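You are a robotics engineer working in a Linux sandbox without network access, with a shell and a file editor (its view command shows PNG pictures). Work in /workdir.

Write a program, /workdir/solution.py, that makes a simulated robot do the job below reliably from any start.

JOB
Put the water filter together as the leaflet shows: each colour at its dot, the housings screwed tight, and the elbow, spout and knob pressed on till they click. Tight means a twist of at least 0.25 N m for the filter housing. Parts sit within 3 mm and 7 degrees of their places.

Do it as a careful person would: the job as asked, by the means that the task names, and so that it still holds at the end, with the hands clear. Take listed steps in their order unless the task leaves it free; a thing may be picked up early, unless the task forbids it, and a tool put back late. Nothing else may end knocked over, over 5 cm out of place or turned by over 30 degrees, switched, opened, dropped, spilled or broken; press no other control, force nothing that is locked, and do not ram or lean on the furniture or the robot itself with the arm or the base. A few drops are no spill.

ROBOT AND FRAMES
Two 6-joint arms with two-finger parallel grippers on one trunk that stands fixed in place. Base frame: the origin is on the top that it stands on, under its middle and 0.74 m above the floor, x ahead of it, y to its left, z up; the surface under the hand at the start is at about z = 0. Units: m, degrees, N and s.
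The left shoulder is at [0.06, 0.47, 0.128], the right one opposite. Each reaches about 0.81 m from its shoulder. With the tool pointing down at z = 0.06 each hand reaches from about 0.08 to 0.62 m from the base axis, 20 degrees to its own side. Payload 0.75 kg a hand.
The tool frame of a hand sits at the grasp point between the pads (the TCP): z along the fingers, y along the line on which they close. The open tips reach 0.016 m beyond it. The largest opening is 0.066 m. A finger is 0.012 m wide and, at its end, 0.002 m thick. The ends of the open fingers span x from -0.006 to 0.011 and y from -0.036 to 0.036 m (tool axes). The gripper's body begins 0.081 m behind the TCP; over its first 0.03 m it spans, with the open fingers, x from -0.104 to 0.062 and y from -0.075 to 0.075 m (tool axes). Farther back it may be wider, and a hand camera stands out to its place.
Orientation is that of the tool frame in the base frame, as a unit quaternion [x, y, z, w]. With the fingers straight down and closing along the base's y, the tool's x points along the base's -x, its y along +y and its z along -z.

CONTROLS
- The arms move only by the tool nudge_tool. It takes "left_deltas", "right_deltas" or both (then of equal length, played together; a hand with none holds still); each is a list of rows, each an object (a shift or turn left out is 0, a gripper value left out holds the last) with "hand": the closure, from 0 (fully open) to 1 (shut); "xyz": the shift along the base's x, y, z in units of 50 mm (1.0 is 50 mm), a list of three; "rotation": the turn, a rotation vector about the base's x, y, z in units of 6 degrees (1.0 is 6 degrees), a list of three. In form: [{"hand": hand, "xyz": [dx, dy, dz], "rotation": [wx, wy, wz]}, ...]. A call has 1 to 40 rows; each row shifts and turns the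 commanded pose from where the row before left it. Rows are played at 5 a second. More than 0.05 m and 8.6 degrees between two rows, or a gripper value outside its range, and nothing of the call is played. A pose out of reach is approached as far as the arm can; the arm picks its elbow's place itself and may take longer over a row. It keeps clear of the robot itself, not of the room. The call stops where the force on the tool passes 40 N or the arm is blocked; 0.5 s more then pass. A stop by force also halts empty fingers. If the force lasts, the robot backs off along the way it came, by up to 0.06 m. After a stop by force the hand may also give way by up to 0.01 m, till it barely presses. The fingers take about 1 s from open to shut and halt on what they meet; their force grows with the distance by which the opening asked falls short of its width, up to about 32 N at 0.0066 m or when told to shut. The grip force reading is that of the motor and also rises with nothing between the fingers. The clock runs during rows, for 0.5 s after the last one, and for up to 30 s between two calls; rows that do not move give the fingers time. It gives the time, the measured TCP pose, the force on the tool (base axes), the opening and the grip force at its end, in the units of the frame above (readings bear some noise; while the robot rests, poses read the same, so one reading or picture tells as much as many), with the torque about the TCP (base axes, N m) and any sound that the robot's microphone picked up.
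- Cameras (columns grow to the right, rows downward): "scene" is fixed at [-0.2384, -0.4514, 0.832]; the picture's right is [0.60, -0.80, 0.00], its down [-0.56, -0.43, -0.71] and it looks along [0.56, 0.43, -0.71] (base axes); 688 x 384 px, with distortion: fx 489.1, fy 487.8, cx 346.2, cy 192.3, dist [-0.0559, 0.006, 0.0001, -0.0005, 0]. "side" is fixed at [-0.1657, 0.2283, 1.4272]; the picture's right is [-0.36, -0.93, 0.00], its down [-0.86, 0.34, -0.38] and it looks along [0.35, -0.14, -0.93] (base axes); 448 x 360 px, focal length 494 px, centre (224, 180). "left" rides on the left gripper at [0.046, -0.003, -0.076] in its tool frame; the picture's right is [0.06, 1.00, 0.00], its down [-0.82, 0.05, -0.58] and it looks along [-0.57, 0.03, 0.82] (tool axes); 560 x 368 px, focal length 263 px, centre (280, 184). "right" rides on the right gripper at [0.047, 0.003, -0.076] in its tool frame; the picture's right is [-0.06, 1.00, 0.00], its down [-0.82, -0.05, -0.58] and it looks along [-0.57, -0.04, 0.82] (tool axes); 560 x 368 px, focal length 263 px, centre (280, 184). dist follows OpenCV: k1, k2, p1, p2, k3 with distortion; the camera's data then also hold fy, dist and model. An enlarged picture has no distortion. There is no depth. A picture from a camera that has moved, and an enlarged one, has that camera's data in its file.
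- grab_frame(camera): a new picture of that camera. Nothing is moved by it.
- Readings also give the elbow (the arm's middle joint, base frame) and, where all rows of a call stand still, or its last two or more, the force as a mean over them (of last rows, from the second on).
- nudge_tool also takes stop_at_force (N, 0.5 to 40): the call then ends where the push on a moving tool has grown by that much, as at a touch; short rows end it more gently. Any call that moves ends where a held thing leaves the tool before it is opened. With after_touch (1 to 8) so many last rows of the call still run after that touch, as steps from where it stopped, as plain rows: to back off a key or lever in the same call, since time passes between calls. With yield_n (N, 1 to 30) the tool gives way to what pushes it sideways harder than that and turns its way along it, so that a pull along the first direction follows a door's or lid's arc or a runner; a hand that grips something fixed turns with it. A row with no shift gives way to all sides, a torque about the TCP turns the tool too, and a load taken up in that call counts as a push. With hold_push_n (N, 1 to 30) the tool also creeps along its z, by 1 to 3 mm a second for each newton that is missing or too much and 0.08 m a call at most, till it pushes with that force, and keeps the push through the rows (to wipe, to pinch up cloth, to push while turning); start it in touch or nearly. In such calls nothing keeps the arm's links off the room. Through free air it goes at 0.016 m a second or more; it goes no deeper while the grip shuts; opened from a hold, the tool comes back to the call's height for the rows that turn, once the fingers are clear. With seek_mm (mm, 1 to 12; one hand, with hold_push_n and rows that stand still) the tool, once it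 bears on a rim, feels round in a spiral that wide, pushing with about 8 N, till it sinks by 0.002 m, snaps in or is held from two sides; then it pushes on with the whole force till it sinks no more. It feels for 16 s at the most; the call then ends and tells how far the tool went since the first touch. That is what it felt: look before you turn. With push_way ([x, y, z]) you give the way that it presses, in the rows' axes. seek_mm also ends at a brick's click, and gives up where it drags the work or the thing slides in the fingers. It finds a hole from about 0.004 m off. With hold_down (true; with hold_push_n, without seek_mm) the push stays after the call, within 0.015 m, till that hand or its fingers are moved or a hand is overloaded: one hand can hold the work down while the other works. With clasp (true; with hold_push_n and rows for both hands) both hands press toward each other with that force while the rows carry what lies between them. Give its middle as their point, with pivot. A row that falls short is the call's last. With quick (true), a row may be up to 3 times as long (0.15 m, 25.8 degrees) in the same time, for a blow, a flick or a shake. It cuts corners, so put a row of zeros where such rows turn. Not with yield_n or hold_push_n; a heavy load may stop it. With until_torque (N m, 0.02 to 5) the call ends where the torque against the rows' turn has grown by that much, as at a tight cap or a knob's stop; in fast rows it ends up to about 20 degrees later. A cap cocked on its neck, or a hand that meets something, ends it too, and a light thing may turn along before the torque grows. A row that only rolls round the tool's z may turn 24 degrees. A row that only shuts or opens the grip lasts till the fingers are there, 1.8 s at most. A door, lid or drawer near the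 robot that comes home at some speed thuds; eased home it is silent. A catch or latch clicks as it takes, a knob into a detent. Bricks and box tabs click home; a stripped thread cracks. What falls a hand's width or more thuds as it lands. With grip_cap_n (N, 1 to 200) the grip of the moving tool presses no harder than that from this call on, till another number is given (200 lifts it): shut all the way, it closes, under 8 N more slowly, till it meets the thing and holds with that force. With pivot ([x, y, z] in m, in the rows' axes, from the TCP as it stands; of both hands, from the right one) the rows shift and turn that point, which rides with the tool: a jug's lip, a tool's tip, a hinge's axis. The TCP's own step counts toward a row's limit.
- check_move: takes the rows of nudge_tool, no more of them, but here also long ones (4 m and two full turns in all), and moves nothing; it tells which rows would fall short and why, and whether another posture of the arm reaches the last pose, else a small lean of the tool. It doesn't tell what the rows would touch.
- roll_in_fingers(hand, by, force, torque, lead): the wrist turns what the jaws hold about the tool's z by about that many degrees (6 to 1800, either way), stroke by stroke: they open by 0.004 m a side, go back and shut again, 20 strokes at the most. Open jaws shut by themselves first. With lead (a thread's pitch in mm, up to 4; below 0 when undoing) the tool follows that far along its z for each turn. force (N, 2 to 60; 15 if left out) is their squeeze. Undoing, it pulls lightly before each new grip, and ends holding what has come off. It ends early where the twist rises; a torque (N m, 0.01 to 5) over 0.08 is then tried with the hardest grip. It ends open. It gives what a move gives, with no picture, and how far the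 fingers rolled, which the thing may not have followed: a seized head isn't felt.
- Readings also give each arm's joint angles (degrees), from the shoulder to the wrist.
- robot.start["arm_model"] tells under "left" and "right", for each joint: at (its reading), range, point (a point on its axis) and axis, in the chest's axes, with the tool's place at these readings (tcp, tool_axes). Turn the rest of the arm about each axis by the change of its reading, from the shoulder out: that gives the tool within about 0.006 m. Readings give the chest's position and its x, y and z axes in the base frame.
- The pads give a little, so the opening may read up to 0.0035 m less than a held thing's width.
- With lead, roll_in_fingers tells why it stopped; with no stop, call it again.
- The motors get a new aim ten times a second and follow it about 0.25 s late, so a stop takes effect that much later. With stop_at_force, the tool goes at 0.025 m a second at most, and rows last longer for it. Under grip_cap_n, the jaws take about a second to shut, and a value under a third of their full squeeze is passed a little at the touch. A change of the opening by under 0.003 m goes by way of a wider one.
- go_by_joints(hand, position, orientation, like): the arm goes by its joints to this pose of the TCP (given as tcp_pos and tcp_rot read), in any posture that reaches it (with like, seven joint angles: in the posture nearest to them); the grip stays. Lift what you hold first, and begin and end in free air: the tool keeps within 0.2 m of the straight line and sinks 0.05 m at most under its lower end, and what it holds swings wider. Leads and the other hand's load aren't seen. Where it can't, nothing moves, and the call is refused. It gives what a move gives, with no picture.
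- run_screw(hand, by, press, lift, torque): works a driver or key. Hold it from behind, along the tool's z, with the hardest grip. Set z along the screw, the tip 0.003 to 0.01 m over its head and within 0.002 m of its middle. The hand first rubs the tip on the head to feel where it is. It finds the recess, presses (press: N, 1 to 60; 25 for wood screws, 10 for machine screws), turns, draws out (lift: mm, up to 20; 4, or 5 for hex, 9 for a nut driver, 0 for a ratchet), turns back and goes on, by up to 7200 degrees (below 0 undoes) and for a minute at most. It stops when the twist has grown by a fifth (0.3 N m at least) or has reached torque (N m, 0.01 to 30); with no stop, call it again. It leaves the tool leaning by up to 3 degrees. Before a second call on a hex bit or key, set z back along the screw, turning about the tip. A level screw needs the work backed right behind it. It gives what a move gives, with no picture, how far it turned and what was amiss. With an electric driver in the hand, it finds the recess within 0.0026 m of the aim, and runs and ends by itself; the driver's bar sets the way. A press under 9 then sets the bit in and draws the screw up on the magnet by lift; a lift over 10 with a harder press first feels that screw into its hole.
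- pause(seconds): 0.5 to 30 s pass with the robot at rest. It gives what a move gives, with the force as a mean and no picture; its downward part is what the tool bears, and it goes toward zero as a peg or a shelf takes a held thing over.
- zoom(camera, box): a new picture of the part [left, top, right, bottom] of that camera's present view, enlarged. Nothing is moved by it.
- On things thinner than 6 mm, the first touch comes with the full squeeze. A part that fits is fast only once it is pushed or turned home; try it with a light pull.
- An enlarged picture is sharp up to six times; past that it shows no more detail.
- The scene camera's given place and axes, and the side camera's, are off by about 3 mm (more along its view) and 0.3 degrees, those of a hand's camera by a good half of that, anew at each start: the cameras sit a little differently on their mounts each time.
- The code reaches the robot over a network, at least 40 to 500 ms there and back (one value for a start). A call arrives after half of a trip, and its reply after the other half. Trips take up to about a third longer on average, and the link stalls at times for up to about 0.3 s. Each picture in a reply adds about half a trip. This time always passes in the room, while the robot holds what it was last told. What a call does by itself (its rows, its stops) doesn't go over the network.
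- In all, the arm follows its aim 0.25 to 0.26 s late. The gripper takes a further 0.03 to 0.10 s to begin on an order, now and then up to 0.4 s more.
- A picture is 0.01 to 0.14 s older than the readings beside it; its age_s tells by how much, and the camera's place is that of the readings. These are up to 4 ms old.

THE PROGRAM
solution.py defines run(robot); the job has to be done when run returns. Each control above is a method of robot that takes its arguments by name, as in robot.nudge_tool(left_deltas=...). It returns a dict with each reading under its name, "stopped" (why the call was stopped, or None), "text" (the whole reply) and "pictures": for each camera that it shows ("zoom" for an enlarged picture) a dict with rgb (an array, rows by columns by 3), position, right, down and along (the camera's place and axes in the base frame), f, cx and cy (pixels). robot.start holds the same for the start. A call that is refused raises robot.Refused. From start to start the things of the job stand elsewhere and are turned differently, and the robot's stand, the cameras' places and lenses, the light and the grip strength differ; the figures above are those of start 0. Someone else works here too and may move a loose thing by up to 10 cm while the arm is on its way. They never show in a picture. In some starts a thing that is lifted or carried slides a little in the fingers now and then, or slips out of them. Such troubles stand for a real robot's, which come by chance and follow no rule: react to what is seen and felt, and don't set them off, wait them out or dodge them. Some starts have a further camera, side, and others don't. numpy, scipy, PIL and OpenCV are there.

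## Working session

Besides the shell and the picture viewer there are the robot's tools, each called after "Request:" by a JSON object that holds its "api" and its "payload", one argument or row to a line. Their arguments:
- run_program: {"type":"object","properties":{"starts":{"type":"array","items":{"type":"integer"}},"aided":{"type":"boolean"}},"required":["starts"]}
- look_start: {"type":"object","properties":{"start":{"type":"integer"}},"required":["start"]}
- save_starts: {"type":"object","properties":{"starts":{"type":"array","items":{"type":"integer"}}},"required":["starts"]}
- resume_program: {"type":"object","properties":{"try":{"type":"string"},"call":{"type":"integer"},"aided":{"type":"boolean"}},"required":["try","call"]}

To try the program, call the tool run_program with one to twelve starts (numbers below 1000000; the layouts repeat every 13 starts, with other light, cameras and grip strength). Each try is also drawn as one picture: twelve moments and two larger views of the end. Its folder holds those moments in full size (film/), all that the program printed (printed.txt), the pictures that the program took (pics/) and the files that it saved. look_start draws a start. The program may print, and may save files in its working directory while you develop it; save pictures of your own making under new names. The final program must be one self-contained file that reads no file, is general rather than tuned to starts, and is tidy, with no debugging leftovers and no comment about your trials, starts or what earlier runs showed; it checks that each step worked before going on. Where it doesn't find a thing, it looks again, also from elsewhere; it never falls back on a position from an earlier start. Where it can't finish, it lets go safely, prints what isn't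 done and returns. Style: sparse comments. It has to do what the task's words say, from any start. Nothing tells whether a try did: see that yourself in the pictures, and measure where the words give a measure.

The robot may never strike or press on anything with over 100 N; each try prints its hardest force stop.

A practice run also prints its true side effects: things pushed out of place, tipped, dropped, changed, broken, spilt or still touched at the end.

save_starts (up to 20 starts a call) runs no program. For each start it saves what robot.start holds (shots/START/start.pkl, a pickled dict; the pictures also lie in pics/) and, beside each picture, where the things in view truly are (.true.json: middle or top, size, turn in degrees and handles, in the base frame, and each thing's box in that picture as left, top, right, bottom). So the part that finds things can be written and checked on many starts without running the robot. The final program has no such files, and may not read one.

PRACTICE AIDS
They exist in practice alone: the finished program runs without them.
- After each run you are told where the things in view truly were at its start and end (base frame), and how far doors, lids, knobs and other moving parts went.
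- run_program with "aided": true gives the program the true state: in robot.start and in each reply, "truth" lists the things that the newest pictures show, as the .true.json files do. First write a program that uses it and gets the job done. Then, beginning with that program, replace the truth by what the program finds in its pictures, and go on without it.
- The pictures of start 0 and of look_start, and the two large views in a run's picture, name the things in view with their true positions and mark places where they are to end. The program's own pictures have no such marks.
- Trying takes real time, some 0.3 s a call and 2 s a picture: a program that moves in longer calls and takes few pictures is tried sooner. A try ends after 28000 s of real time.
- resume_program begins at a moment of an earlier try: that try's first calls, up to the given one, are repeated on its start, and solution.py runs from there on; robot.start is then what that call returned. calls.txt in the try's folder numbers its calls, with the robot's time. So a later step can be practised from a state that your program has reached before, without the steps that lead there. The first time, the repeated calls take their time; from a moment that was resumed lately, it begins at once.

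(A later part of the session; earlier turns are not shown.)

```bash
cd /workdir/dev; cat src/e_arm.py src/f_rig.py
```

```text
# ---------------------------------------------------------------- moving

class Obstacles:
    """Signed distances to the table, the walls, the leaflet, the robot's stand and the things."""

    def __init__(self, board, things, balls=(), floor=0.0, bare=False):
        posts = [(np.array([-0.005, 0, 0.3]), UP, 0.3, 0.06)]
        for x, y, _ in SHOULDER.values():
            posts += [(np.array([x, y, 0]), UP, FOOT[1], FOOT[0]), (np.array([x, y, 0]), UP, 0.14, 0.072)]
        self.boxes, self.floor = [], floor
        self.walls = apply(board.T, TABLE_TOP[1])[:2]
        balls = [np.reshape(balls, (-1, 4))]
        for thing in things if bare else [board] + things:
            shape = thing.shape
            posts += [(apply(thing.T, (x, y, (z0 + z1) / 2)), thing.axis, (z1 - z0) / 2, max(r0, r1))
                      for x, y, z0, z1, r0, r1, _ in shape.cones if z1 - z0 > 0.5 * MM]
            balls.append(placed(thing.T, shape.tube[::2]))
            if shape is LEAFLET:
                self.boxes.append((inv(thing.T @ pose(None, -0.1 * UP)), shape.box + [0.008, 0.008, 0.104]))
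            elif shape.box is not None:
                self.boxes.append((inv(thing.T), shape.box))
        posts += [(b[:3], UP, 0.8 * b[3], b[3]) for b in np.vstack(balls)]
        self.centre, self.axis, self.half, self.radius = (np.array(column) for column in zip(*posts))
        self.level, self.far = (self.centre * self.axis).sum(1), (self.centre ** 2).sum(1)

    def clearance(self, balls):
        p = balls[:, :3]
        h = p @ self.axis.T - self.level
        r = np.sqrt(np.maximum((p * p).sum(1)[:, None] - 2 * p @ self.centre.T + self.far - h * h, 0)) - self.radius
        h = np.abs(h) - self.half
        gaps = [np.where((h > 0) & (r > 0), np.hypot(h, r), np.maximum(h, r)).min(1), p[:, 2] - self.floor,
                (self.walls - p[:, :2]).min(1)]
        for T, half in self.boxes:
            d = np.abs(apply(T, p)) - half
            gaps.append(norm(np.maximum(d, 0), axis=1) + np.minimum(d.max(1), 0))
        return np.min(gaps, 0) - balls[:, 3]


SHORT = np.array([1.5, 1.5, 1.5, 4, 4, 4]) * DEG


class Arm:
    """One arm. Poses are true ones; joint angles are as read."""

    def __init__(self, side, rig):
        self.side, self.rig, self.calibration = side, rig, rig.calibration
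        self.read(rig.robot.start)
        self.command, self.way = self.q.copy(), np.zeros(6)
        self.mount = inv(self.reading) @ View(rig.robot.start['pictures'][side], side, rig.calibration).given
        self.held = self.grasp = None

    def read(self, reply):
        self.reading = pose(Rotation.from_quat(reply[self.side + '_tcp_rot']).as_matrix(), reply[self.side + '_tcp_pos'])
        self.q = joints_for(self.side, self.reading)
        self.gap, self.force = reply[self.side + '_finger_gap'], np.array(reply[self.side + '_force'])
        self.twist = reply[self.side + '_wrist_torque'][2]

    @property
    def T(self):
        return self.calibration.tool(self.side, self.q)

    def solve(self, T, exact=True):
        """The joint angles for a pose, or None if it is out of reach; plans, not exact, keep some reach in hand."""
        true = joints_for(self.side, T)
        q = true - self.calibration.x[self.calibration.offset[self.side]]
        if exact:
            q = true - self.calibration.bend(self.side, q)
        inside = (q > JOINT_LOW).all() and (q < JOINT_HIGH).all() and true[2] > JOINT_LOW[2] - 5 * DEG
        return q if inside and norm(T[:3, 3] - T[:3, 2] * HAND - SHOULDER[self.side]) < (0.604 if exact else 0.595) else None

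    def nearly(self, T, leans=(0, 1.5, 3, 5, 8)):
        """Joint angles for the pose; the tool leans out about its tips if the reach asks for it."""
        tips = apply(T, TIP)
        hinge = np.cross(unit((tips - SHOULDER[self.side]) * [1, 1, 0]), UP)
        options = (self.solve(pose(rot(hinge * lean * DEG), tips) @ pose(None, -tips) @ T) for lean in leans)
        return next((q for q in options if q is not None), None)

    def balls(self, q=None, gap=None):
        q = self.q if q is None else q
        return arm_balls(self.side, q + self.calibration.x[self.calibration.offset[self.side]], self.gap if gap is None else gap)

    def slack(self, q, way):
        """How far the command must lead each joint, against friction and weight, when it moves that way."""
        load = gravity_torque(self.side, q)[1]
        return (np.array([0.26, 0.17 + 0.085 * load, 0.55, 0.15, 0.2, 0.3]) * way - [0, 0.15 * load, 0.6, 0, 0.07, 0]) * DEG

    def sync(self):
        """Sets the command to where the arm is, as it is not known after a stop."""
        self.command, self.way = self.q + self.slack(self.q, 0), np.zeros(6)
        T = chain(self.side, self.command)[2]
        with contextlib.suppress(Trouble):
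            self.rig.call('go_by_joints', hand=self.side, position=T[:3, 3].tolist(), like=np.insert(self.q / DEG, 2, 0).tolist(),
                          orientation=Rotation.from_matrix(T[:3, :3]).as_quat().tolist())

    def rows(self, path, step):
        """Rows that carry the command along joint waypoints, in steps of at most that length."""
        extra = (self.command - self.q - self.slack(self.q, self.way)) * (np.abs(path - self.q) < SHORT).all()
        rows, before = [], self.q
        for q in path:
            self.way = np.clip(self.way + (q - before) / (0.08 * DEG), -1, 1)
            goal, before = q + self.slack(q, self.way) + extra, q
            for count in itertools.count(1):
                poses = [chain(self.side, self.command + (goal - self.command) * i / count)[2] for i in range(count + 1)]
                moves = np.array([np.r_[b[:3, 3] - a[:3, 3], rot_vector(b[:3, :3] @ a[:3, :3].T)] for a, b in zip(poses, poses[1:])])
                if norm(moves[:, :3], axis=1).max() < step and norm(moves[:, 3:], axis=1).max() < 8.4 * DEG:
                    break
            rows += [{'xyz': (m[:3] / 0.05).tolist(), 'rotation': (m[3:] / (6 * DEG)).tolist()} for m in moves]
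            self.command = goal
        return rows

    def play(self, rows, **options):
        for first in range(0, len(rows), 40):
            reply = self.rig.call('nudge_tool', **{self.side + '_deltas': rows[first:first + 40]}, **options)
            if reply['stopped']:
                self.sync()
                raise Trouble(f"the {self.side} arm was stopped: {reply['stopped']}")

    def follow(self, path, step=0.048, free=True):
        """Moves along joint waypoints; in free air it must arrive."""
        for waypoints, limit in ((path, 0.009), (path[-1:], 0.015)):
            self.play(self.rows(waypoints, step))
            miss = log_pose(inv(self.reading) @ chain(self.side, path[-1])[2])
            if not free or (norm(miss[:3]) < limit and norm(miss[3:]) < 3 * DEG):
                return
            self.rig.note('ASTRAY', miss[:3] * 1e3, miss[3:] / DEG, self.force) #D
            self.sync()
        raise Trouble(f'the {self.side} arm falls short')

    def line(self, goal, step=0.02, **options):
        start = self.T
        count = int(norm(goal[:3, 3] - start[:3, 3]) / step + 1)
        turn = rot_vector(goal[:3, :3] @ start[:3, :3].T)
        return self.sweep([pose(rot(turn * s) @ start[:3, :3], start[:3, 3] + s * (goal[:3, 3] - start[:3, 3]))
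                           for s in np.arange(1, count + 1) / count], **options)

    def sweep(self, poses, **options):
        path = [self.nearly(T) for T in poses]
        if any(q is None for q in path):
            raise Trouble(f'the {self.side} arm cannot reach')
        return self.follow(path, **options)

    def plumb(self, shift, point):
        """Shifts that point of the tool a little, sparing the waist and the elbow, which stick and jump."""
        origins, axes = joint_axes(chain(self.side, self.q + self.calibration.bend(self.side, self.q)))
        J = np.cross(axes, apply(self.T, point) - origins).T
        J *= [abs(unit(J[:, 0]) @ shift) > 2.5 * MM, shift[2] != 0, 0, 1, 1, 0]
        J[2] *= shift[2] != 0
        self.follow([self.q + np.linalg.solve(J.T @ J + 1e-5 * np.eye(6), J.T @ shift)], 0.008, free=False)

    def trim(self, point, spot, across=0.6 * MM):
        """Brings that point of the tool over the spot, and no lower than it."""
        for _ in range(6):
            miss = spot - apply(self.T, point)
            self.rig.note('  trim', miss * -1e3, self.force) #D
            if norm(miss[:2]) < across and miss[2] < 2.5 * MM:
                return
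            self.plumb(np.r_[0.8 * miss[:2], miss[2] * (miss[2] >= 2.5 * MM)], point)

    def lower(self, point, spot, step, steer=True, patience=0.009):
        """Steps that point of the tool down to the spot, or till it bears on something; returns the height left."""
        idle = 0
        while True:
            miss = spot - apply(self.T, point)
            if miss[2] > -1 * MM or idle > patience:
                return -miss[2]
            drop = min(step, 0.8 * MM - miss[2])
            self.plumb(np.r_[0.6 * miss[:2] * (steer and norm(miss[:2]) > 0.6 * MM), -drop], point)
            idle = max(0, idle + 0.8 * drop + apply(self.T, point)[2] - spot[2] + miss[2])
            self.rig.note('  low', (apply(self.T, point) - spot) * 1e3, self.force) #D

    def grip(self, gap, **options):
        self.play([{'hand': float(np.clip(1 - gap / OPEN, 0, 1))}], **options)

    def holds(self):
        return self.held is not None and self.gap > 2 * self.held.shape.radius - 0.005

    def clearance(self, q, obstacles, gap=None):
        balls = self.balls(q, gap)
        if self.held:
            tool = chain(self.side, q + self.calibration.x[self.calibration.offset[self.side]])[2]
            points = apply(tool @ self.grasp, self.held.shape.hull)
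            points = np.vstack([points, points - UP * self.held.shape.slide])
            balls = np.vstack([balls, np.c_[points, np.zeros(len(points))]])
        return min(obstacles.clearance(balls).min(), self.folded(balls))

    @staticmethod
    def folded(balls):
        """The room between the hand and the upper arm."""
        upper, hand = balls[:len(UPPER_BALLS):2], balls[len(UPPER_BALLS) + len(FORE_BALLS)::3]
        return (norm(upper[:, None, :3] - hand[:, :3], axis=2) - upper[:, 3:] - hand[:, 3]).min()

    def cramped(self, q, gap):
        """The room between the hand and the arm's foot by the readings, which the robot's own guard goes by."""
        balls = arm_balls(self.side, q, gap)[len(UPPER_BALLS):]
        out, up = norm(balls[:, :2] - SHOULDER[self.side][:2], axis=1) - FOOT[0], balls[:, 2] - FOOT[1]
        return (np.hypot(np.maximum(out, 0), np.maximum(up, 0)) - balls[:, 3]).min()

    def raised(self, q, lift):
        found = self.nearly(moved(self.calibration.tool(self.side, q), UP * lift), (0, 5, 10, -10, 20, -20, 30))
        return found if found is not None and np.abs(found - q).max() < 90 * DEG else None

    def route(self, goal, obstacles):
        """Joint waypoints to the goal that keep clear of everything, and low if a part is held; or None."""
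        ends = [(self.calibration.tool(self.side, q)[:3, 3], self.clearance(q, obstacles)) for q in (self.q, goal)]

        def clear(a, b, margin=0.014):
            count = int(np.abs((b - a) * [1, 1, 1, 0.5, 0.5, 0.3]).max() / (1.3 * DEG)) + 1
            for i in sorted(range(1, count + 1), key=lambda n: -(n & -n)):
                q = a + (b - a) * i / count
                here = chain(self.side, q + self.calibration.x[self.calibration.offset[self.side]])[2][:3, 3]
                need = min([margin] + [room - 0.003 + 0.15 * norm(here - end) for end, room in ends])
                if self.clearance(q, obstacles) < need:
                    return False
            return True

        path = None if ends[1][1] < min(ends[0][1], -0.012) else self.way_round(goal, clear, [end[2] for end, _ in ends])
        return self.kept_low(path, clear) if path and self.held else path

    def way_round(self, goal, clear, heights):
        """Straight, else over the things, else by way of some posture in between."""
        if clear(self.q, goal):
            return [goal]
        for level in np.arange(0.06, 0.36, 0.03):
            vias = [self.raised(q, level - z) if level > z + 0.005 else q for q, z in zip((self.q, goal), heights)]
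            if all(q is not None for q in vias) and clear(*vias) and clear(self.q, vias[0]) and clear(vias[1], goal):
                return [q for q in vias if q is not self.q and q is not goal] + [goal]
        chance = np.random.default_rng(0)
        for lift in (0.03, 0.08, 0.15, 0.22):
            a, b = (self.raised(q, lift) for q in (self.q, goal))
            a, b = a if a is not None and clear(self.q, a) else self.q, b if b is not None and clear(b, goal) else goal
            for _ in range(60):
                via = np.clip(a + (b - a) * chance.uniform(0, 1, 6) + chance.normal(0, 20 * DEG, 6), JOINT_LOW, JOINT_HIGH)
                if clear(via, via) and clear(a, via) and clear(via, b):
                    return [a, via, b, goal]

    def kept_low(self, path, clear):
        """The same track, as close over the things as is safe, so that a part that slips does not fall far."""
        points = [self.q]
        for q in path:
            last = points[-1]
            length = norm((chain(self.side, q)[2] - chain(self.side, last)[2])[:2, 3])
            count = int(max(length / 0.03, np.abs(q - last).max() / (30 * DEG))) + 1
            points += [last + (q - last) * (i + 1) / count for i in range(count)]
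        for drop, i in itertools.product([0.03] * 7 + [0.015, 0.008], range(1, len(points) - 1)):
            q = self.raised(points[i], -drop)
            if q is not None and clear(q, q, 0.02) and clear(points[i - 1], q) and clear(q, points[i + 1]):
                points[i] = q
        return points[1:]


# ---------------------------------------------------------------- the robot and what it knows of the table

TALLEST = 0.14
STAND = np.vstack([np.c_[along(np.zeros(3), (-0.14, 0, 0.75), 30), np.r_[0.045, 0.035, np.full(28, 0.025)]]]
                  + [np.c_[p * [1, 1, 0] + z * UP + r * circle(16), np.full(16, size)] for p in SHOULDER.values()
                     for z, r, size in ((0.01, 0.087, 0.02), (0.03, 0.04, 0.028), (0.08, 0.025, 0.03), (0.15, 0.015, 0.035))]
                  + [np.c_[along(p * [1, 1, 0.3], p * [1, 1, 0.3] - [0.21, 0, 0], 5), np.full(5, 0.06)] for p in SHOULDER.values()])


class Rig:
    def __init__(self, robot):
        self.robot, self.calibration = robot, Calibration()
        self.arms = {side: Arm(side, self) for side in SIDES}
        self.fixed = {name: View(picture, name, self.calibration) for name, picture in robot.start['pictures'].items()
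                      if name in ('scene', 'side')}
        self.board = self.leaflet = self.base = self.busy = None
        self.floor = TALLEST
        self.parts, self.placed, self.gains, self.sounds = [], [], {}, ''
        self.lost, self.tried = [], []  # parts that were not where they seemed; tool poses that did not work

    def call(self, name, **arguments):
        try:
            reply = getattr(self.robot, name)(**arguments)
        except self.robot.Refused as refusal:
            raise Trouble(f'{name} was refused: {refusal}') from None
        self.sounds += str(reply.get('heard', ''))
        if 'heard' in reply: self.note('HEARD', reply['heard']) #D
        if 'left_tcp_pos' in reply:
            for arm in self.arms.values():
                arm.read(reply)
                if arm.held:
                    arm.held.T = arm.T @ arm.grasp
        return reply

    def note(self, *words, view=None, thing=None): #D
        self.robot.note(*words, view=view, thing=thing, others=self.things()) #D
 #D
    def things(self, *without):
        return [t for t in [self.board, self.leaflet, self.base] + self.parts if t is not None and t not in without]

    def other(self, arm):
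        return self.arms['left' if arm.side == 'right' else 'right']

    def obstacles(self, arm, *without):
        return Obstacles(self.board, self.things(self.board, arm.held, *without), self.other(arm).balls()[::2], self.floor)

    def picture(self, camera, box=None):
        if box is None:
            picture = self.call('grab_frame', camera=camera)['pictures'][camera]
        else:
            picture = self.call('zoom', camera=camera, box=[float(b) for b in box])['pictures']['zoom']
        arm = self.arms.get(camera)
        view = View(picture, camera, self.calibration, arm and arm.mount)
        for other in self.arms.values():
            if other is arm:
                view.hide_fingers(arm.gap)
                view.hide_balls(other.balls()[:len(UPPER_BALLS)])
            else:
                view.hide_balls(other.balls())
        view.hide_balls(STAND)
        if box is None:
            view.balance(self.things())
            self.gains.setdefault(camera, []).append(view.gain)
        view.gain = np.median(self.gains[camera][-9:], 0)
        return view

    def tiles(self, camera, low, high, scale):
        """Enlarged pictures, at about scale px a metre, that cover a stretch of the table."""
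        whole = self.fixed[camera]
        grid = np.mgrid[low[0]:high[0]:12j, low[1]:high[1]:20j, 0.03:0.03:1j].reshape(3, -1).T
        uv, depth = whole.project(grid)
        size = whole.size / np.clip(scale * np.median(depth) / whole.f, 1.05, 6)
        uv = np.clip(uv, 0, whole.size)
        first, last = np.maximum(uv.min(0) - 8, 0), np.minimum(uv.max(0) + 8, whole.size)
        counts = np.ceil((last - first - 0.25 * size) / (0.75 * size)).astype(int)
        views = []
        for index in np.ndindex(*np.maximum(counts, 1)):
            share = np.where(counts > 1, np.array(index) / np.maximum(counts - 1, 1), 0.5)
            corner = np.clip(first + (last - first - size) * share, 0, whole.size - size)
            if (np.abs(uv - corner - size / 2) < 0.45 * size).all(1).any():
                views.append(self.picture(camera, np.r_[corner, corner + size]))
        return views

    def travel(self, arm, goal):
        path = None if goal is None else arm.route(goal, self.obstacles(arm))
        if path is None:
            raise Trouble(f'the {arm.side} arm finds no free way')
        arm.follow(path, 0.02 if arm.held else 0.048)

    def park(self, arm, waist=0.0):
        goal = np.array([waist * np.sign(SHOULDER[arm.side][1]), -8, 85, 0, 100, 0]) * DEG
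        if np.abs(goal - arm.q).max() > 8 * DEG:
            self.travel(arm, goal)

    def viewpoint(self, arm, spot, distance, turn=0.0, pitch=0.0, below=18.0):
        """Joint angles that show the spot from that distance, about as wished; or None."""
        obstacles = self.obstacles(arm)
        aim = apply(arm.mount, (0, 0, 0)) + distance * rot_y(-below * DEG)[:, 2]
        changes = itertools.product((0, 20, -20, 45, -45, 90, -90, 135, -135), (0, 10, -10, 20, -20, 35, -35))
        for swing, lean in sorted(changes, key=lambda c: abs(c[0]) + 3 * abs(c[1])):
            R = downward(heading(spot - SHOULDER[arm.side]) + (turn + swing) * DEG, (pitch + lean) * DEG)
            q = arm.solve(pose(R, spot - R @ aim))
            if q is not None and q[2] > 35 * DEG and arm.clearance(q, obstacles) > 0.015:
                return q

    def look(self, arm, spot, distance, **wishes):
        q = self.viewpoint(arm, np.asarray(spot, float), distance, **wishes)
        if q is None:
            raise Trouble(f'the {arm.side} arm cannot look there')
        self.travel(arm, q)
        return self.picture(arm.side)

    def enlarged(self, view, spot, size):
        """A new picture from the same camera of what lies within size of the spot."""
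        uv, depth = view.project(spot)
        box = view.size * np.clip(2 * size * view.f / depth / view.size[1], 1 / 6, 0.95)
        corner = np.clip(uv - box / 2, 0, view.size - box)
        return self.picture(view.camera, np.r_[corner, corner + box])

    def sight_fingers(self, arm, view):
        """Corrects the hand camera's mount by where the fingertips show."""
        tool, cal = Thing('knob', self.calibration.tool(arm.side, view.q)), self.calibration
        tool.gap, middle = arm.gap, pose(None, tool.shape.middle)
        info = fit(tool, [view], [], 0.005, np.r_[[0.004] * 3, [0.01] * 3], make=FingerEdges)
        if tool.score > 0.55:
            seen = inv(view.T) @ tool.T @ middle
            noise = np.linalg.inv(info / 2 + np.diag([1e3] * 3 + [10] * 3)) + np.diag([0.3 * MM] * 3 + [0.5 * DEG] * 3) ** 2
            states = cal.camera[arm.side]
            cal.update(lambda x: log_pose(inv(seen) @ inv(arm.mount @ exp_pose(x[states])) @ middle), noise, [states], 30)
            view.refresh()
        return tool.score

    def sight_base(self, view, reach):
        """Fits the base in the view and lets the calibration learn from it; True if that went well."""
        cal = self.calibration
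        view.refresh()
        base, others = self.base.at(cal.base_pose()), self.things(self.base)
        if reach > 0.008:
            edges = Edges(view, base, others)
            if len(edges) < 40:
                return False
            shift = edges.best_shift(reach)[0] / view.f
            base.T = view.T @ pose(rot((-shift[1], shift[0], 0))) @ inv(view.T) @ base.T
            fit(base, [view], others, 0.008)
        info = fit(base, [view], others, 0.003)
        if sum(e.hits - 0.25 * len(e) for e in base.edges) < 10 or sum(map(len, base.edges)) < 50:
            return False
        middle = pose(None, BASE.middle)
        seen = inv(view.T) @ base.T @ middle
        lever = np.eye(6)
        lever[:3, 3:] = np.cross(np.eye(3), inv(seen)[:3, 3])
        noise = np.linalg.inv(info / 3 + np.diag([1e2] * 3 + [1] * 3)) + lever @ np.diag([0.3 * MM] * 3 + [0.07 * DEG] * 3) ** 2 @ lever.T
        states = [cal.camera[view.camera], cal.base] + ([] if view.q is None else [cal.offset[view.camera], cal.sag[view.camera]])
        good = cal.update(lambda x: log_pose(inv(seen) @ inv(view.pose_for(x)) @ cal.base_pose(x) @ middle), noise, states, 60)
        self.base.T = cal.base_pose()
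        view.refresh()
        return good
```

```bash
cd /workdir/dev; cat src/b_shapes.py src/g_parts.py
```

```text
# ---------------------------------------------------------------- models

ANY = (np.nan,) * 3
TABLE, WOOD, PLATE, GREY = (120, 120, 122), (128, 99, 70), (184, 181, 174), (112, 112, 113)
BLACK, WHITE, BLUE, NAVY, RED = (36, 35, 34), (200, 195, 184), (42, 84, 150), (52, 74, 118), (142, 42, 32)
YELLOW, GREEN, ORANGE, BRASS = (182, 151, 37), (55, 133, 56), (183, 94, 31), (150, 112, 36)


class Shape:
    """Upright cones (x, y, z0, z1, r0, r1, bore, colour), a box and a bent tube; given in mm.
    A fit that scores under least, or from close by under close, is not this shape."""

    def __init__(self, cones=(), box=None, tube=None, colour=ANY, least=0.45, close=0.38):
        self.given = list(cones), box, list(tube or ())
        self.colour, self.least, self.close = np.array(colour, float), least, close
        self.cones = np.array([c[:7] for c in cones], float).reshape(-1, 7) * MM
        self.tints = np.array([c[7] if len(c) > 7 else colour for c in cones], float).reshape(-1, 3)
        self.box = None if box is None else np.array(box) * MM
        self.tube = np.zeros((0, 4)) if tube is None else np.array(tube) * MM
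        hull = [[x, y, z] + r * circle(16) for x, y, z0, z1, r0, r1, _ in self.cones for z, r in ((z0, r0), (z1, r1))]
        hull += [self.tube[:, :3] + np.outer(self.tube[:, 3], d) for d in np.r_[np.eye(3), -np.eye(3)]]
        if box is not None:
            hull.append(np.array(list(itertools.product((-1, 1), (-1, 1), (0, 1)))) * self.box)
        self.hull = np.vstack(hull)
        self.height = self.cones[:, 3].max() if box is None else self.box[2]
        self.radius = self.cones[:, 4:6].max() if box is None else norm(self.box[:2])
        self.middle, self.two_ended = np.array([0, 0, self.height / 2]), (self.cones[:, 6] > 0).all()
        self.reach = norm(self.hull - self.middle, axis=1).max()
        self.slide = min(0.3 * self.height, 0.015)  # how far it may slide down in the fingers

    def joined(self, part, T):
        """This shape with an upright part at T; what the part encloses is left out."""
        cones, box, tube = self.given
        x, y, z = T[:3, 3] / MM
        cones = [c for c in cones if np.hypot(c[0] - x, c[1] - y) > 1 or c[2] < z - 0.1 or c[3] > z + part.height / MM
                 or c[4] < part.cones[0, 6] / MM or c[4] > part.radius / MM]
        cones += [(x, y, z + c[2], z + c[3], *c[4:7], tint) for c, tint in zip(part.given[0], part.tints)]
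        return Shape(cones, box, tube + (placed(T, part.tube) / MM).tolist() or None, self.colour)

    def cast(self, origin, rays, up):
        """Depth and shaded colour of the first surface along each ray."""
        depth, colour = np.full(len(rays), np.inf), np.zeros((len(rays), 3))
        rows = np.arange(len(rays))

        def take(t, rise, tints):
            i = t.argmin(1)
            near = t[rows, i] < depth
            depth[near] = t[rows, i][near]
            colour[near] = (tints[i] * (0.64 + 0.36 * rise[rows, i])[:, None])[near]

        with np.errstate(all='ignore'):
            if len(self.cones):
                x, y, z0, z1, r0, r1, bore = self.cones.T
                ox, oy, (dx, dy, dz) = origin[0] - x, origin[1] - y, rays.T[:, :, None]
                flat, cross, off = dx * dx + dy * dy, ox * dx + oy * dy, ox * ox + oy * oy
                slope = (r1 - r0) / (z1 - z0)
                r = r0 + slope * (origin[2] - z0)
                a, b = flat - (slope * dz) ** 2, cross - r * slope * dz
                t = (-b - np.sqrt(b * b - a * (off - r * r))) / a
                z = origin[2] + t * dz
                rise = ((ox + t * dx) * up[0] + (oy + t * dy) * up[1]) / r0 - slope * up[2]
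                take(np.where((z > z0) & (z < z1) & (t > 0), t, np.inf), rise / np.hypot(1, slope), self.tints)
                above = origin[2] > z1
                t = (np.where(above, z1, z0) - origin[2]) / dz
                spot = np.hypot(ox + t * dx, oy + t * dy)
                hit = (spot < np.where(above, r1, r0)) & (t > 0)
                inner = (-cross + np.sqrt(cross * cross - flat * (off - bore * bore))) / flat
                z = origin[2] + inner * dz
                t = np.where(spot < bore, np.where((z > z0) & (z < z1), inner, np.inf), t)
                take(np.where(hit, t, np.inf), np.where(spot < bore, -0.8, np.where(above, up[2], -up[2])), self.tints)
            if len(self.tube):
                centres, r = self.tube[:, :3] - origin, self.tube[:, 3]
                a, b = (rays * rays).sum(1)[:, None], rays @ centres.T
                t = (b - np.sqrt(b * b - a * ((centres * centres).sum(1) - r * r))) / a
                take(np.where(t > 0, t, np.inf), 0 * b + 0.2, np.tile(self.colour if self.box is None else ANY, (len(r), 1)))
            if self.box is not None:
                low, high = (self.box * [-1, -1, 0] - origin) / rays, (self.box - origin) / rays
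                enter = np.minimum(low, high)
                t = enter.max(1)
                t = np.where((t > 0) & (t < np.maximum(low, high).min(1)), t, np.inf)
                take(t[:, None], 1.0 * (enter.argmax(1) == 2)[:, None], self.colour[None])
        return depth, colour

    def outline(self, origin):
        """Points and tangents of all lines that may show as edges from the origin."""
        points, tangents, rims = [], [], set()

        def line(a, b, count):
            points.append(along(a, b, count))
            tangents.append(np.tile(unit(b - a), (count, 1)))

        ring = circle(24 if self.box is not None else 36)
        for x, y, z0, z1, r0, r1, bore in self.cones:
            rims |= {(x, y, z1, r1), (x, y, z1, bore)}
            if z1 - z0 > 0.5 * MM:
                rims |= {(x, y, z0, r0), (x, y, z0, bore)}
            if z1 - z0 > 3 * MM:
                to = origin - [x, y, z0]
                spread = np.arccos(np.clip((r0 + (r1 - r0) * to[2] / (z1 - z0)) / norm(to[:2]), -1, 1))
                for a in (heading(to) + spread, heading(to) - spread):
                    out = rot_z(a)[:, 0]
                    line([x, y, z0] + r0 * out, [x, y, z1] + r1 * out, int(np.clip((z1 - z0) / r0 * 5, 1, 14)))
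        for x, y, z, r in sorted(rims):
            if r > 0:
                points.append([x, y, z] + r * ring)
                tangents.append(ring[:, [1, 0, 2]] * [-1, 1, 0])
        if len(self.tube):
            way = unit(np.gradient(self.tube[:, :3], axis=0))
            out = unit(np.cross(way, self.tube[:, :3] - origin)) * self.tube[:, 3:]
            points += [self.tube[:, :3] + out, self.tube[:, :3] - out]
            tangents += [way, way]
        if self.box is not None:
            corners = self.box * [[1, 1, 1], [-1, 1, 1], [-1, -1, 1], [1, -1, 1]]
            for a, b in zip(corners, np.roll(corners, 1, 0)):
                for drop in (0, self.box[2]) if not len(self.cones) else (0,):
                    line(a + 0.04 * (b - a) - drop * UP, b + 0.04 * (a - b) - drop * UP, int(20 * norm(b - a) / self.box[:2].sum()))
        return np.vstack(points), np.vstack(tangents)


BOSSES = [np.array([x, 31.0, 27.0]) * MM for x in (-85, 0, 85)]
DOTS = [(GREEN, -72, -42, 5.6), (ORANGE, 72, -42, 5.6), (BLUE, 85, -10, 6.8), ((45, 45, 45), 0, -10, 6.8)]


def base_shape():
    cones = [(x, y, 27, 27.2, r, r, 0, colour) for colour, x, y, r in DOTS] + [(0, -42, 27, 39.7, 4.7, 4.7, 0, BRASS)]
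    for x in (-85, 0, 85):
        cones += [(x, 31, 27, 38, 22.5, 22.5, 0, GREY), (x, 31, 38, 39.5, 22.5, 21, 0, GREY),
                  (x, 31, 39.5, 60.8, 5.85, 5.85, 0, GREY), (x, 31, 60.8, 62, 5.85, 4.65, 0, GREY)]
    cones += [(x, -42, 27, 42.2, 11.7, 11.3, 7.4, GREY) for x in (-100, 100)]
    return Shape(cones, box=(134.1, 69.2, 27), colour=PLATE)


def drum(radius, z0, z1, bore=0, low=0, high=0):
    """A cylinder whose lower and upper edges may be chamfered, as are then those of its bore."""
    profile = [(z0, radius - low), (z0 + low, radius), (z1 - high, radius), (z1, radius - high)]
    return [(0, 0, a, b, ra, rb, bore and bore + abs(ra - rb)) for (a, ra), (b, rb) in zip(profile, profile[1:]) if b > a]


def spout_neck():
    arc = [(24 - 24 * np.cos(a), 0, 87 + 24 * np.sin(a), 4) for a in np.linspace(0, np.pi, 24)]
    return [(0, 0, z, 4) for z in np.linspace(41, 84, 15)] + arc + [(48, 0, z, 4) for z in (84, 81, 78)]


BASE = base_shape()
TABLE_TOP = (-0.385, -0.6, 0), (0.375, 0.6, 0)  # from the board; walls stand at the second corner
BOARD = Shape(box=(150, 400, 12), colour=WOOD)
LEAFLET = Shape(box=(148.5, 209, 2), colour=(200, 197, 190))
SHAPES = {
    'seal': Shape(drum(27.5, 0, 5, 23.1, 0.9, 0.9), colour=BLACK, least=0.32, close=0.25),
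    'washer': Shape(drum(15, 0, 6, 6.4, 1, 1), colour=RED, least=0.28),
    'sediment cartridge': Shape(drum(18, 0, 61.8, 6.5), colour=WHITE),
    'carbon cartridge': Shape(drum(18, 0, 61.8, 6.5), colour=BLACK, close=0.25),
    'mineral cartridge': Shape(drum(18, 0, 61.8, 6.5), colour=BLUE, least=0.33),
    'cap': Shape(drum(21.9, 0, 12, 0, 0.8, 0.8), colour=YELLOW, least=0.33),
    'housing': Shape(drum(27, 0, 11.7) + [(0, 0, 11.7, 70.5, 27, 27, 0, ANY)] + drum(27, 70.5, 89, high=2), colour=NAVY),
    'flow limiter': Shape(drum(7, 0, 17.8, 2.5), colour=GREEN, least=0.28),
    'check valve': Shape(drum(7, 0, 17.8, 2.5), colour=ORANGE, least=0.28),
    'elbow': Shape(drum(16.5, 0, 26, 13) + drum(16.5, 26, 38, high=3), tube=[(x, 0, 32, 5) for x in np.linspace(18, 35, 14)], colour=WHITE),
    'spout': Shape(drum(16.5, 0, 38, high=3), tube=spout_neck(), least=0.52),
    'knob': Shape([(0, 0, 0, 18, 13.8, 14, 0, (70, 64, 58)), (0, 0, 18, 20, 14, 12, 0, (44, 43, 42))], colour=BLACK, close=0.25),
}
PRESSED = ('elbow', 'spout', 'knob')
MOUTHS = {'knob': (3.5, 7.5), 'cap': (16.5, 20.5), 'elbow': (8, 14.5)}  # radii (mm) in and round the hollow of the foot


def flipped(shape, T):
    return T @ pose(None, UP * shape.height) @ np.diag([1.0, -1, -1, 1])


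class Thing:
    def __init__(self, kind, T):
        self.kind, self.T = kind, T
        self.shape = {'base': BASE, 'board': BOARD, 'leaflet': LEAFLET}.get(kind) or SHAPES[kind]
        self.score = 0.0

    def at(self, T):
        twin = Thing(self.kind, T)
        twin.shape = self.shape
        return twin

    @property
    def centre(self):
        return apply(self.T, self.shape.middle)

    @property
    def axis(self):
        return self.T[:3, 2]

    def cast(self, origin, rays):
        return self.shape.cast(apply(inv(self.T), origin), rays @ self.T[:3, :3], self.T[2, :3])


def cast(things, origin, rays):
    """Depth, colour and the index of the thing that each ray meets first (-1: none)."""
    depth, colour, which = np.full(len(rays), np.inf), np.full((len(rays), 3), np.nan), np.full(len(rays), -1)
    ways = unit(rays)
    for i, thing in enumerate(things):
        to = thing.centre - origin
        near = np.flatnonzero(to @ to - np.maximum(ways @ to, 0) ** 2 < thing.shape.reach ** 2)
        if len(near):
            t, c = thing.cast(origin, rays[near])
            first = t < depth[near]
            depth[near[first]], colour[near[first]], which[near[first]] = t[first], c[first], i
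    table = (which < 0) & (rays[:, 2] < -1e-3)
    depth[table], colour[table] = -origin[2] / rays[table, 2], TABLE
    return depth, colour, which


def ground(slab, points):
    """The slab's thickness where it is under the points."""
    return slab.shape.height * (np.abs(apply(inv(slab.T), points)[..., :2]) < slab.shape.box[:2]).all(-1)


def resting(kind, R, spot, level):
    """A part turned by R, its middle over the spot and its lowest point at that level."""
    shape = SHAPES[kind]
    low = ((shape.hull - shape.middle) @ R[2]).min()
    return Thing(kind, pose(R, np.r_[spot[:2], level - low] - R @ shape.middle))


@functools.cache
def attitudes(kind):
    """Rotations that sample the ways a part may be turned; which of them are neighbours; and its skin in each."""
    shape = SHAPES[kind]
    either = shape.two_ended or (kind in MOUTHS and not len(shape.tube))
    turns = np.array([tipped(azimuth, tilt) @ rot_z(twist - azimuth)
                      for tilt in np.arange(0, 91 if either else 181, 15) * DEG
                      for azimuth in np.linspace(0, 360, int(17.5 * np.sin(tilt)) + 1, endpoint=False) * DEG
                      for twist in np.arange(0, 360, 24 if len(shape.tube) else 360) * DEG
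                      if not (either and tilt > 89 * DEG and azimuth > 179 * DEG)])
    alike = turns[:, :, 2] @ turns[:, :, 2].T
    near = (np.abs(alike) if either else alike) > np.cos(22 * DEG)
    if len(shape.tube):
        near &= turns[:, :, 0] @ turns[:, :, 0].T > np.cos(30 * DEG)
    waist = [shape.radius * circle(16) + UP * z for z in np.arange(0.015, shape.height - 0.01, 0.015)]
    skin = np.vstack([shape.hull] + waist)[::1 + 2 * (len(shape.tube) > 0)]
    return turns, near, ((skin - shape.middle) @ turns.transpose(0, 2, 1)).astype(np.float32)


def rest_poses(kind, spot, things):
    """The poses in which a part could come to rest about that spot, on whatever is there."""
    turns, near, skins = attitudes(kind)
    cell, half = 0.002, SHAPES[kind].reach + 0.015
    grid = np.moveaxis(np.mgrid[-half:half:cell, -half:half:cell], 0, -1)
    rays = np.c_[grid.reshape(-1, 2), np.full(grid.size // 2, -20)]
    relief = 20 * (1 - cast(things, np.r_[spot[:2], 20], rays)[0]).reshape(grid.shape[:2])
    options = {}
    for shift in np.r_[[[0, 0]], 0.008 * circle(4)[:, :2]]:
        at = np.rint((skins[..., :2] + shift + half) / cell).astype(int)
        rest = (relief[at[..., 0], at[..., 1]] - skins[..., 2]).max(1)
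        weight = rest + 0.25 * skins[..., 2].mean(1)
        for i in np.flatnonzero(weight < np.where(near, weight, np.inf).min(1) + 0.3 * MM):
            centre = np.r_[spot[:2] + shift, rest[i]]
            options.setdefault((i, round(rest[i] / 0.008)), Thing(kind, pose(turns[i], centre - turns[i] @ SHAPES[kind].middle)))
    return list(options.values())


def best_views(views, spot, size, things, count):
    """The views that show the spot best, from directions that differ."""
    ranked, screens = [], [t for t in things if t.kind == 'leaflet']
    for view in views:
        uv, depth = view.project(spot + size * np.r_[circle(8), [UP, 0 * UP]])
        reached, _, which = cast(screens, view.origin, view.rays(uv))
        share = (view.shows(uv) & ((which < 0) | (reached > depth))).mean()
        if share > 0.5 and depth[0] > 0.04:
            ranked.append([share ** 3 * min(view.f / depth[0], 1600), unit(view.origin - spot), view])
    chosen = []
    while ranked and len(chosen) < count:
        ranked.sort(key=lambda entry: entry[0])
        _, way, view = ranked.pop()
        chosen.append(view)
        for entry in ranked:
            entry[0] *= min(1, 0.05 + angle_between(way, entry[1]) / (25 * DEG))
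    return chosen


def free_room(points, things, board):
    """How far the points are, sideways, from anything but the board."""
    balls = np.c_[points[:, :2], np.full((len(points), 2), (0.015, 0))]
    return Obstacles(board, [t for t in things if t is not board], floor=-1, bare=True).clearance(balls)


def likely_spots(colour, level, half, views, things, area, count, astray):
    """Spots where the views agree on a patch of that colour and half size; what has gone astray may be on the base too."""
    (low, high), board, base = area, things[0], next(t for t in things if t.kind == 'base')
    cell = np.clip(half / 4, 0.003, 0.006)
    grid = np.moveaxis(np.mgrid[low[0]:high[0]:cell, low[1]:high[1]:cell, 0:0:1j][..., 0], 0, -1)
    grid[..., 2] = ground(board, grid) + level + astray * (ground(base, grid) * 1.2)
    points = grid.reshape(-1, 3)
    total, weight = np.zeros(len(points)), np.zeros(len(points))
    for view in views:
        uv, depth = view.project(points)
        rows = np.flatnonzero(view.shows(uv) & (depth > 0.05) & (view.f / depth > 450))
        if not len(rows):
            continue
        free = 1 - view.covered(things, colour if astray else None)
        sums = cv2.integral(np.dstack([view.evidence(colour) * free, free]).astype(np.float32))
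        boxes = []
        for size in (half, 1.3 * half + 0.008):
            r = (size * view.f / depth[rows])[:, None]
            (x0, y0), (x1, y1) = (np.clip(uv[rows] + 1 + s * r, 0, view.size).astype(int).T for s in (-1, 1))
            boxes.append((sums[y1, x1] - sums[y0, x1] - sums[y1, x0] + sums[y0, x0]) / (4 * r * r))
        inner, rim = boxes[0], boxes[1] - boxes[0] * (half / size) ** 2
        seen = np.clip(inner[:, 1], 0, 1) ** 3
        contrast = inner[:, 0] / (inner[:, 1] + 0.05) - rim[:, 0] / (rim[:, 1] + 0.05)
        total[rows] += seen * np.sqrt(np.maximum(contrast, 0))
        weight[rows] += seen
    votes = cv2.GaussianBlur((total / (weight + 0.5)).reshape(grid.shape[:2]), (3, 3), 0).ravel()
    rows = np.flatnonzero(votes > 0.1)
    votes[rows[free_room(points[rows], [t for t in things if not (astray and t is base)], board) < 0.004]] = 0
    spots = []
    while len(spots) < count and votes.max() > 0.1:
        spots.append(points[votes.argmax()])
        votes[norm(points - spots[-1], axis=1) < 1.3 * half] = 0
    return spots


def refit(part, views, things, doubt):
    upright = abs(part.axis[2]) > 0.999
    spread = [0.02, 0.02] + ([0.001, 0.01, 0.01] if upright else [0.004, 0.12, 0.12]) + [0.3]
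    fit(part, views, things, 0.002 + 0.06 * part.shape.reach, spread, doubt=doubt, hunt=0.004 + 0.1 * part.shape.reach)
    if part.axis[2] > 0.998:
        part.score += 0.03
    elif part.score > part.shape.least:
        rests = rest_poses(part.kind, part.centre, things)
        afloat = all(abs(t.axis @ part.axis) < np.cos(18 * DEG) or abs(t.centre[2] - part.centre[2]) > 0.009 for t in rests)
        part.score -= afloat * min(0.1, 0.7 * (part.score - part.shape.least))


def hollow(part, views):
    """Above zero if the views show a mouth in the part's foot, below if they show none; zero if none faces it."""
    signs = []
    for view in views:
        to = apply(inv(part.T), view.origin)
        ring = circle(16)[circle(16) @ unit(to * [1, 1, 0]) < 0.3]
        uv = view.project(apply(part.T, np.multiply.outer(MOUTHS[part.kind], ring) * MM))[0]
        shown = view.shows(uv).all(0)
        if unit(to)[2] < -0.3 and shown.mean() > 0.7:
            inner, outer = np.log(view.sample(uv).mean(-1) + 10)[:, shown]
            signs.append(np.clip(np.median(outer - inner), -0.05, 0.3) - 0.13)
    return np.mean(signs) if signs else 0.0


def reversed_ends(part, views):
    """Above zero if the views show the part's mouth at what was taken for its top."""
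    return hollow(part.at(flipped(part.shape, part.T)), views) - hollow(part, views) if part.kind in MOUTHS else 0.0


def examine(options, views, things, doubt):
    """The pose near one of the options that suits the views best."""
    kind, shape = options[0].kind, options[0].shape
    views = best_views(views, np.mean([t.centre for t in options], 0), shape.radius, things, 4)
    for option in options:
        shifts = []
        for view in views[:2]:
            edges = Edges(view, option, things)
            if len(edges) > 12:
                shift, score = edges.best_shift(0.004 + 0.3 * shape.reach)
                shifts.append((score, view.on_level(view.project(option.centre)[0] + shift, option.centre[2]) - option.centre))
        if shifts:
            option.score = sum(score for score, _ in shifts)
            option.T = moved(option.T, max(shifts, key=lambda s: s[0])[1])
    options = sorted(options, key=lambda t: -t.score)[:3 + len(options) // 25]
    for option in options:
        refit(option, views, things, doubt)
    best = max(options, key=lambda t: t.score)
    ends = [best.T, flipped(shape, best.T)]
    if kind in MOUTHS and not len(shape.tube):
        best.T = ends[int(reversed_ends(best, views) > 0)]
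        return best
    ends = ends if kind == 'elbow' or (kind == 'housing' and best.axis[2] < 0.7) else ends[:1]
    twists = range(0, 360, 30) if kind == 'elbow' or (kind == 'spout' and best.axis[2] > 0.7) else (0,)
    options = [Thing(kind, T @ pose(rot_z(twist * DEG))) for T in ends for twist in twists if 0.44 < best.score < 0.75][1:]
    for option in options:
        refit(option, views, things, doubt)
    return max([best] + options, key=lambda t: t.score - 0.2 * reversed_ends(t, views))


def overlap(a, b):
    """Whether two parts would stand in each other."""
    def core(t):
        return t.centre + np.outer((-1, 0, 1), t.axis) * max(t.shape.height / 2 - t.shape.radius, 0)
    return norm(core(a)[:, None] - core(b), axis=2).min() < 0.7 * (a.shape.radius + b.shape.radius)


def find_parts(kind, count, views, things, placed, area, astray, doubt=2.5 * MM):
    shape, board, found = SHAPES[kind], things[0], []
    level = (shape.height + min(shape.height, 2 * shape.radius)) / 4
    half = max(0.85 * np.hypot(shape.radius, shape.height / 3), 1.2 * shape.cones[0, 6])
    spots = likely_spots(shape.colour, level, half, views, things, area, count + (9 if kind == 'spout' else 4), astray)
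    if kind == 'spout':
        spots = likely_spots(shape.colour, 0.055, 0.012, views, things, area, 5, astray) + spots
    elif astray and shape.colour.min() > 150:
        spots += likely_spots(np.array(ANY), level, half, views, things, area, 8, astray)
    rivals = [t for t in things if t.kind in SHAPES] + [t for t in placed if t.kind == kind]
    solid = [t for t in things if t.kind not in SHAPES and not (astray and t.kind == 'base')]
    for spot in spots:
        if sum(t.score > 1.25 * shape.least for t in found) >= count:
            break
        part = examine(rest_poses(kind, spot, things), views, things + found, doubt)
        if part.score > shape.least and not any(overlap(part, t) for t in rivals + [t for t in found if t.score > part.score]):
            if free_room(part.centre[None], solid, board) > (0 if astray else 0.4 * shape.radius):
                found = [t for t in found if not overlap(part, t)] + [part]
    return sorted(found, key=lambda t: -t.score)[:count]
```

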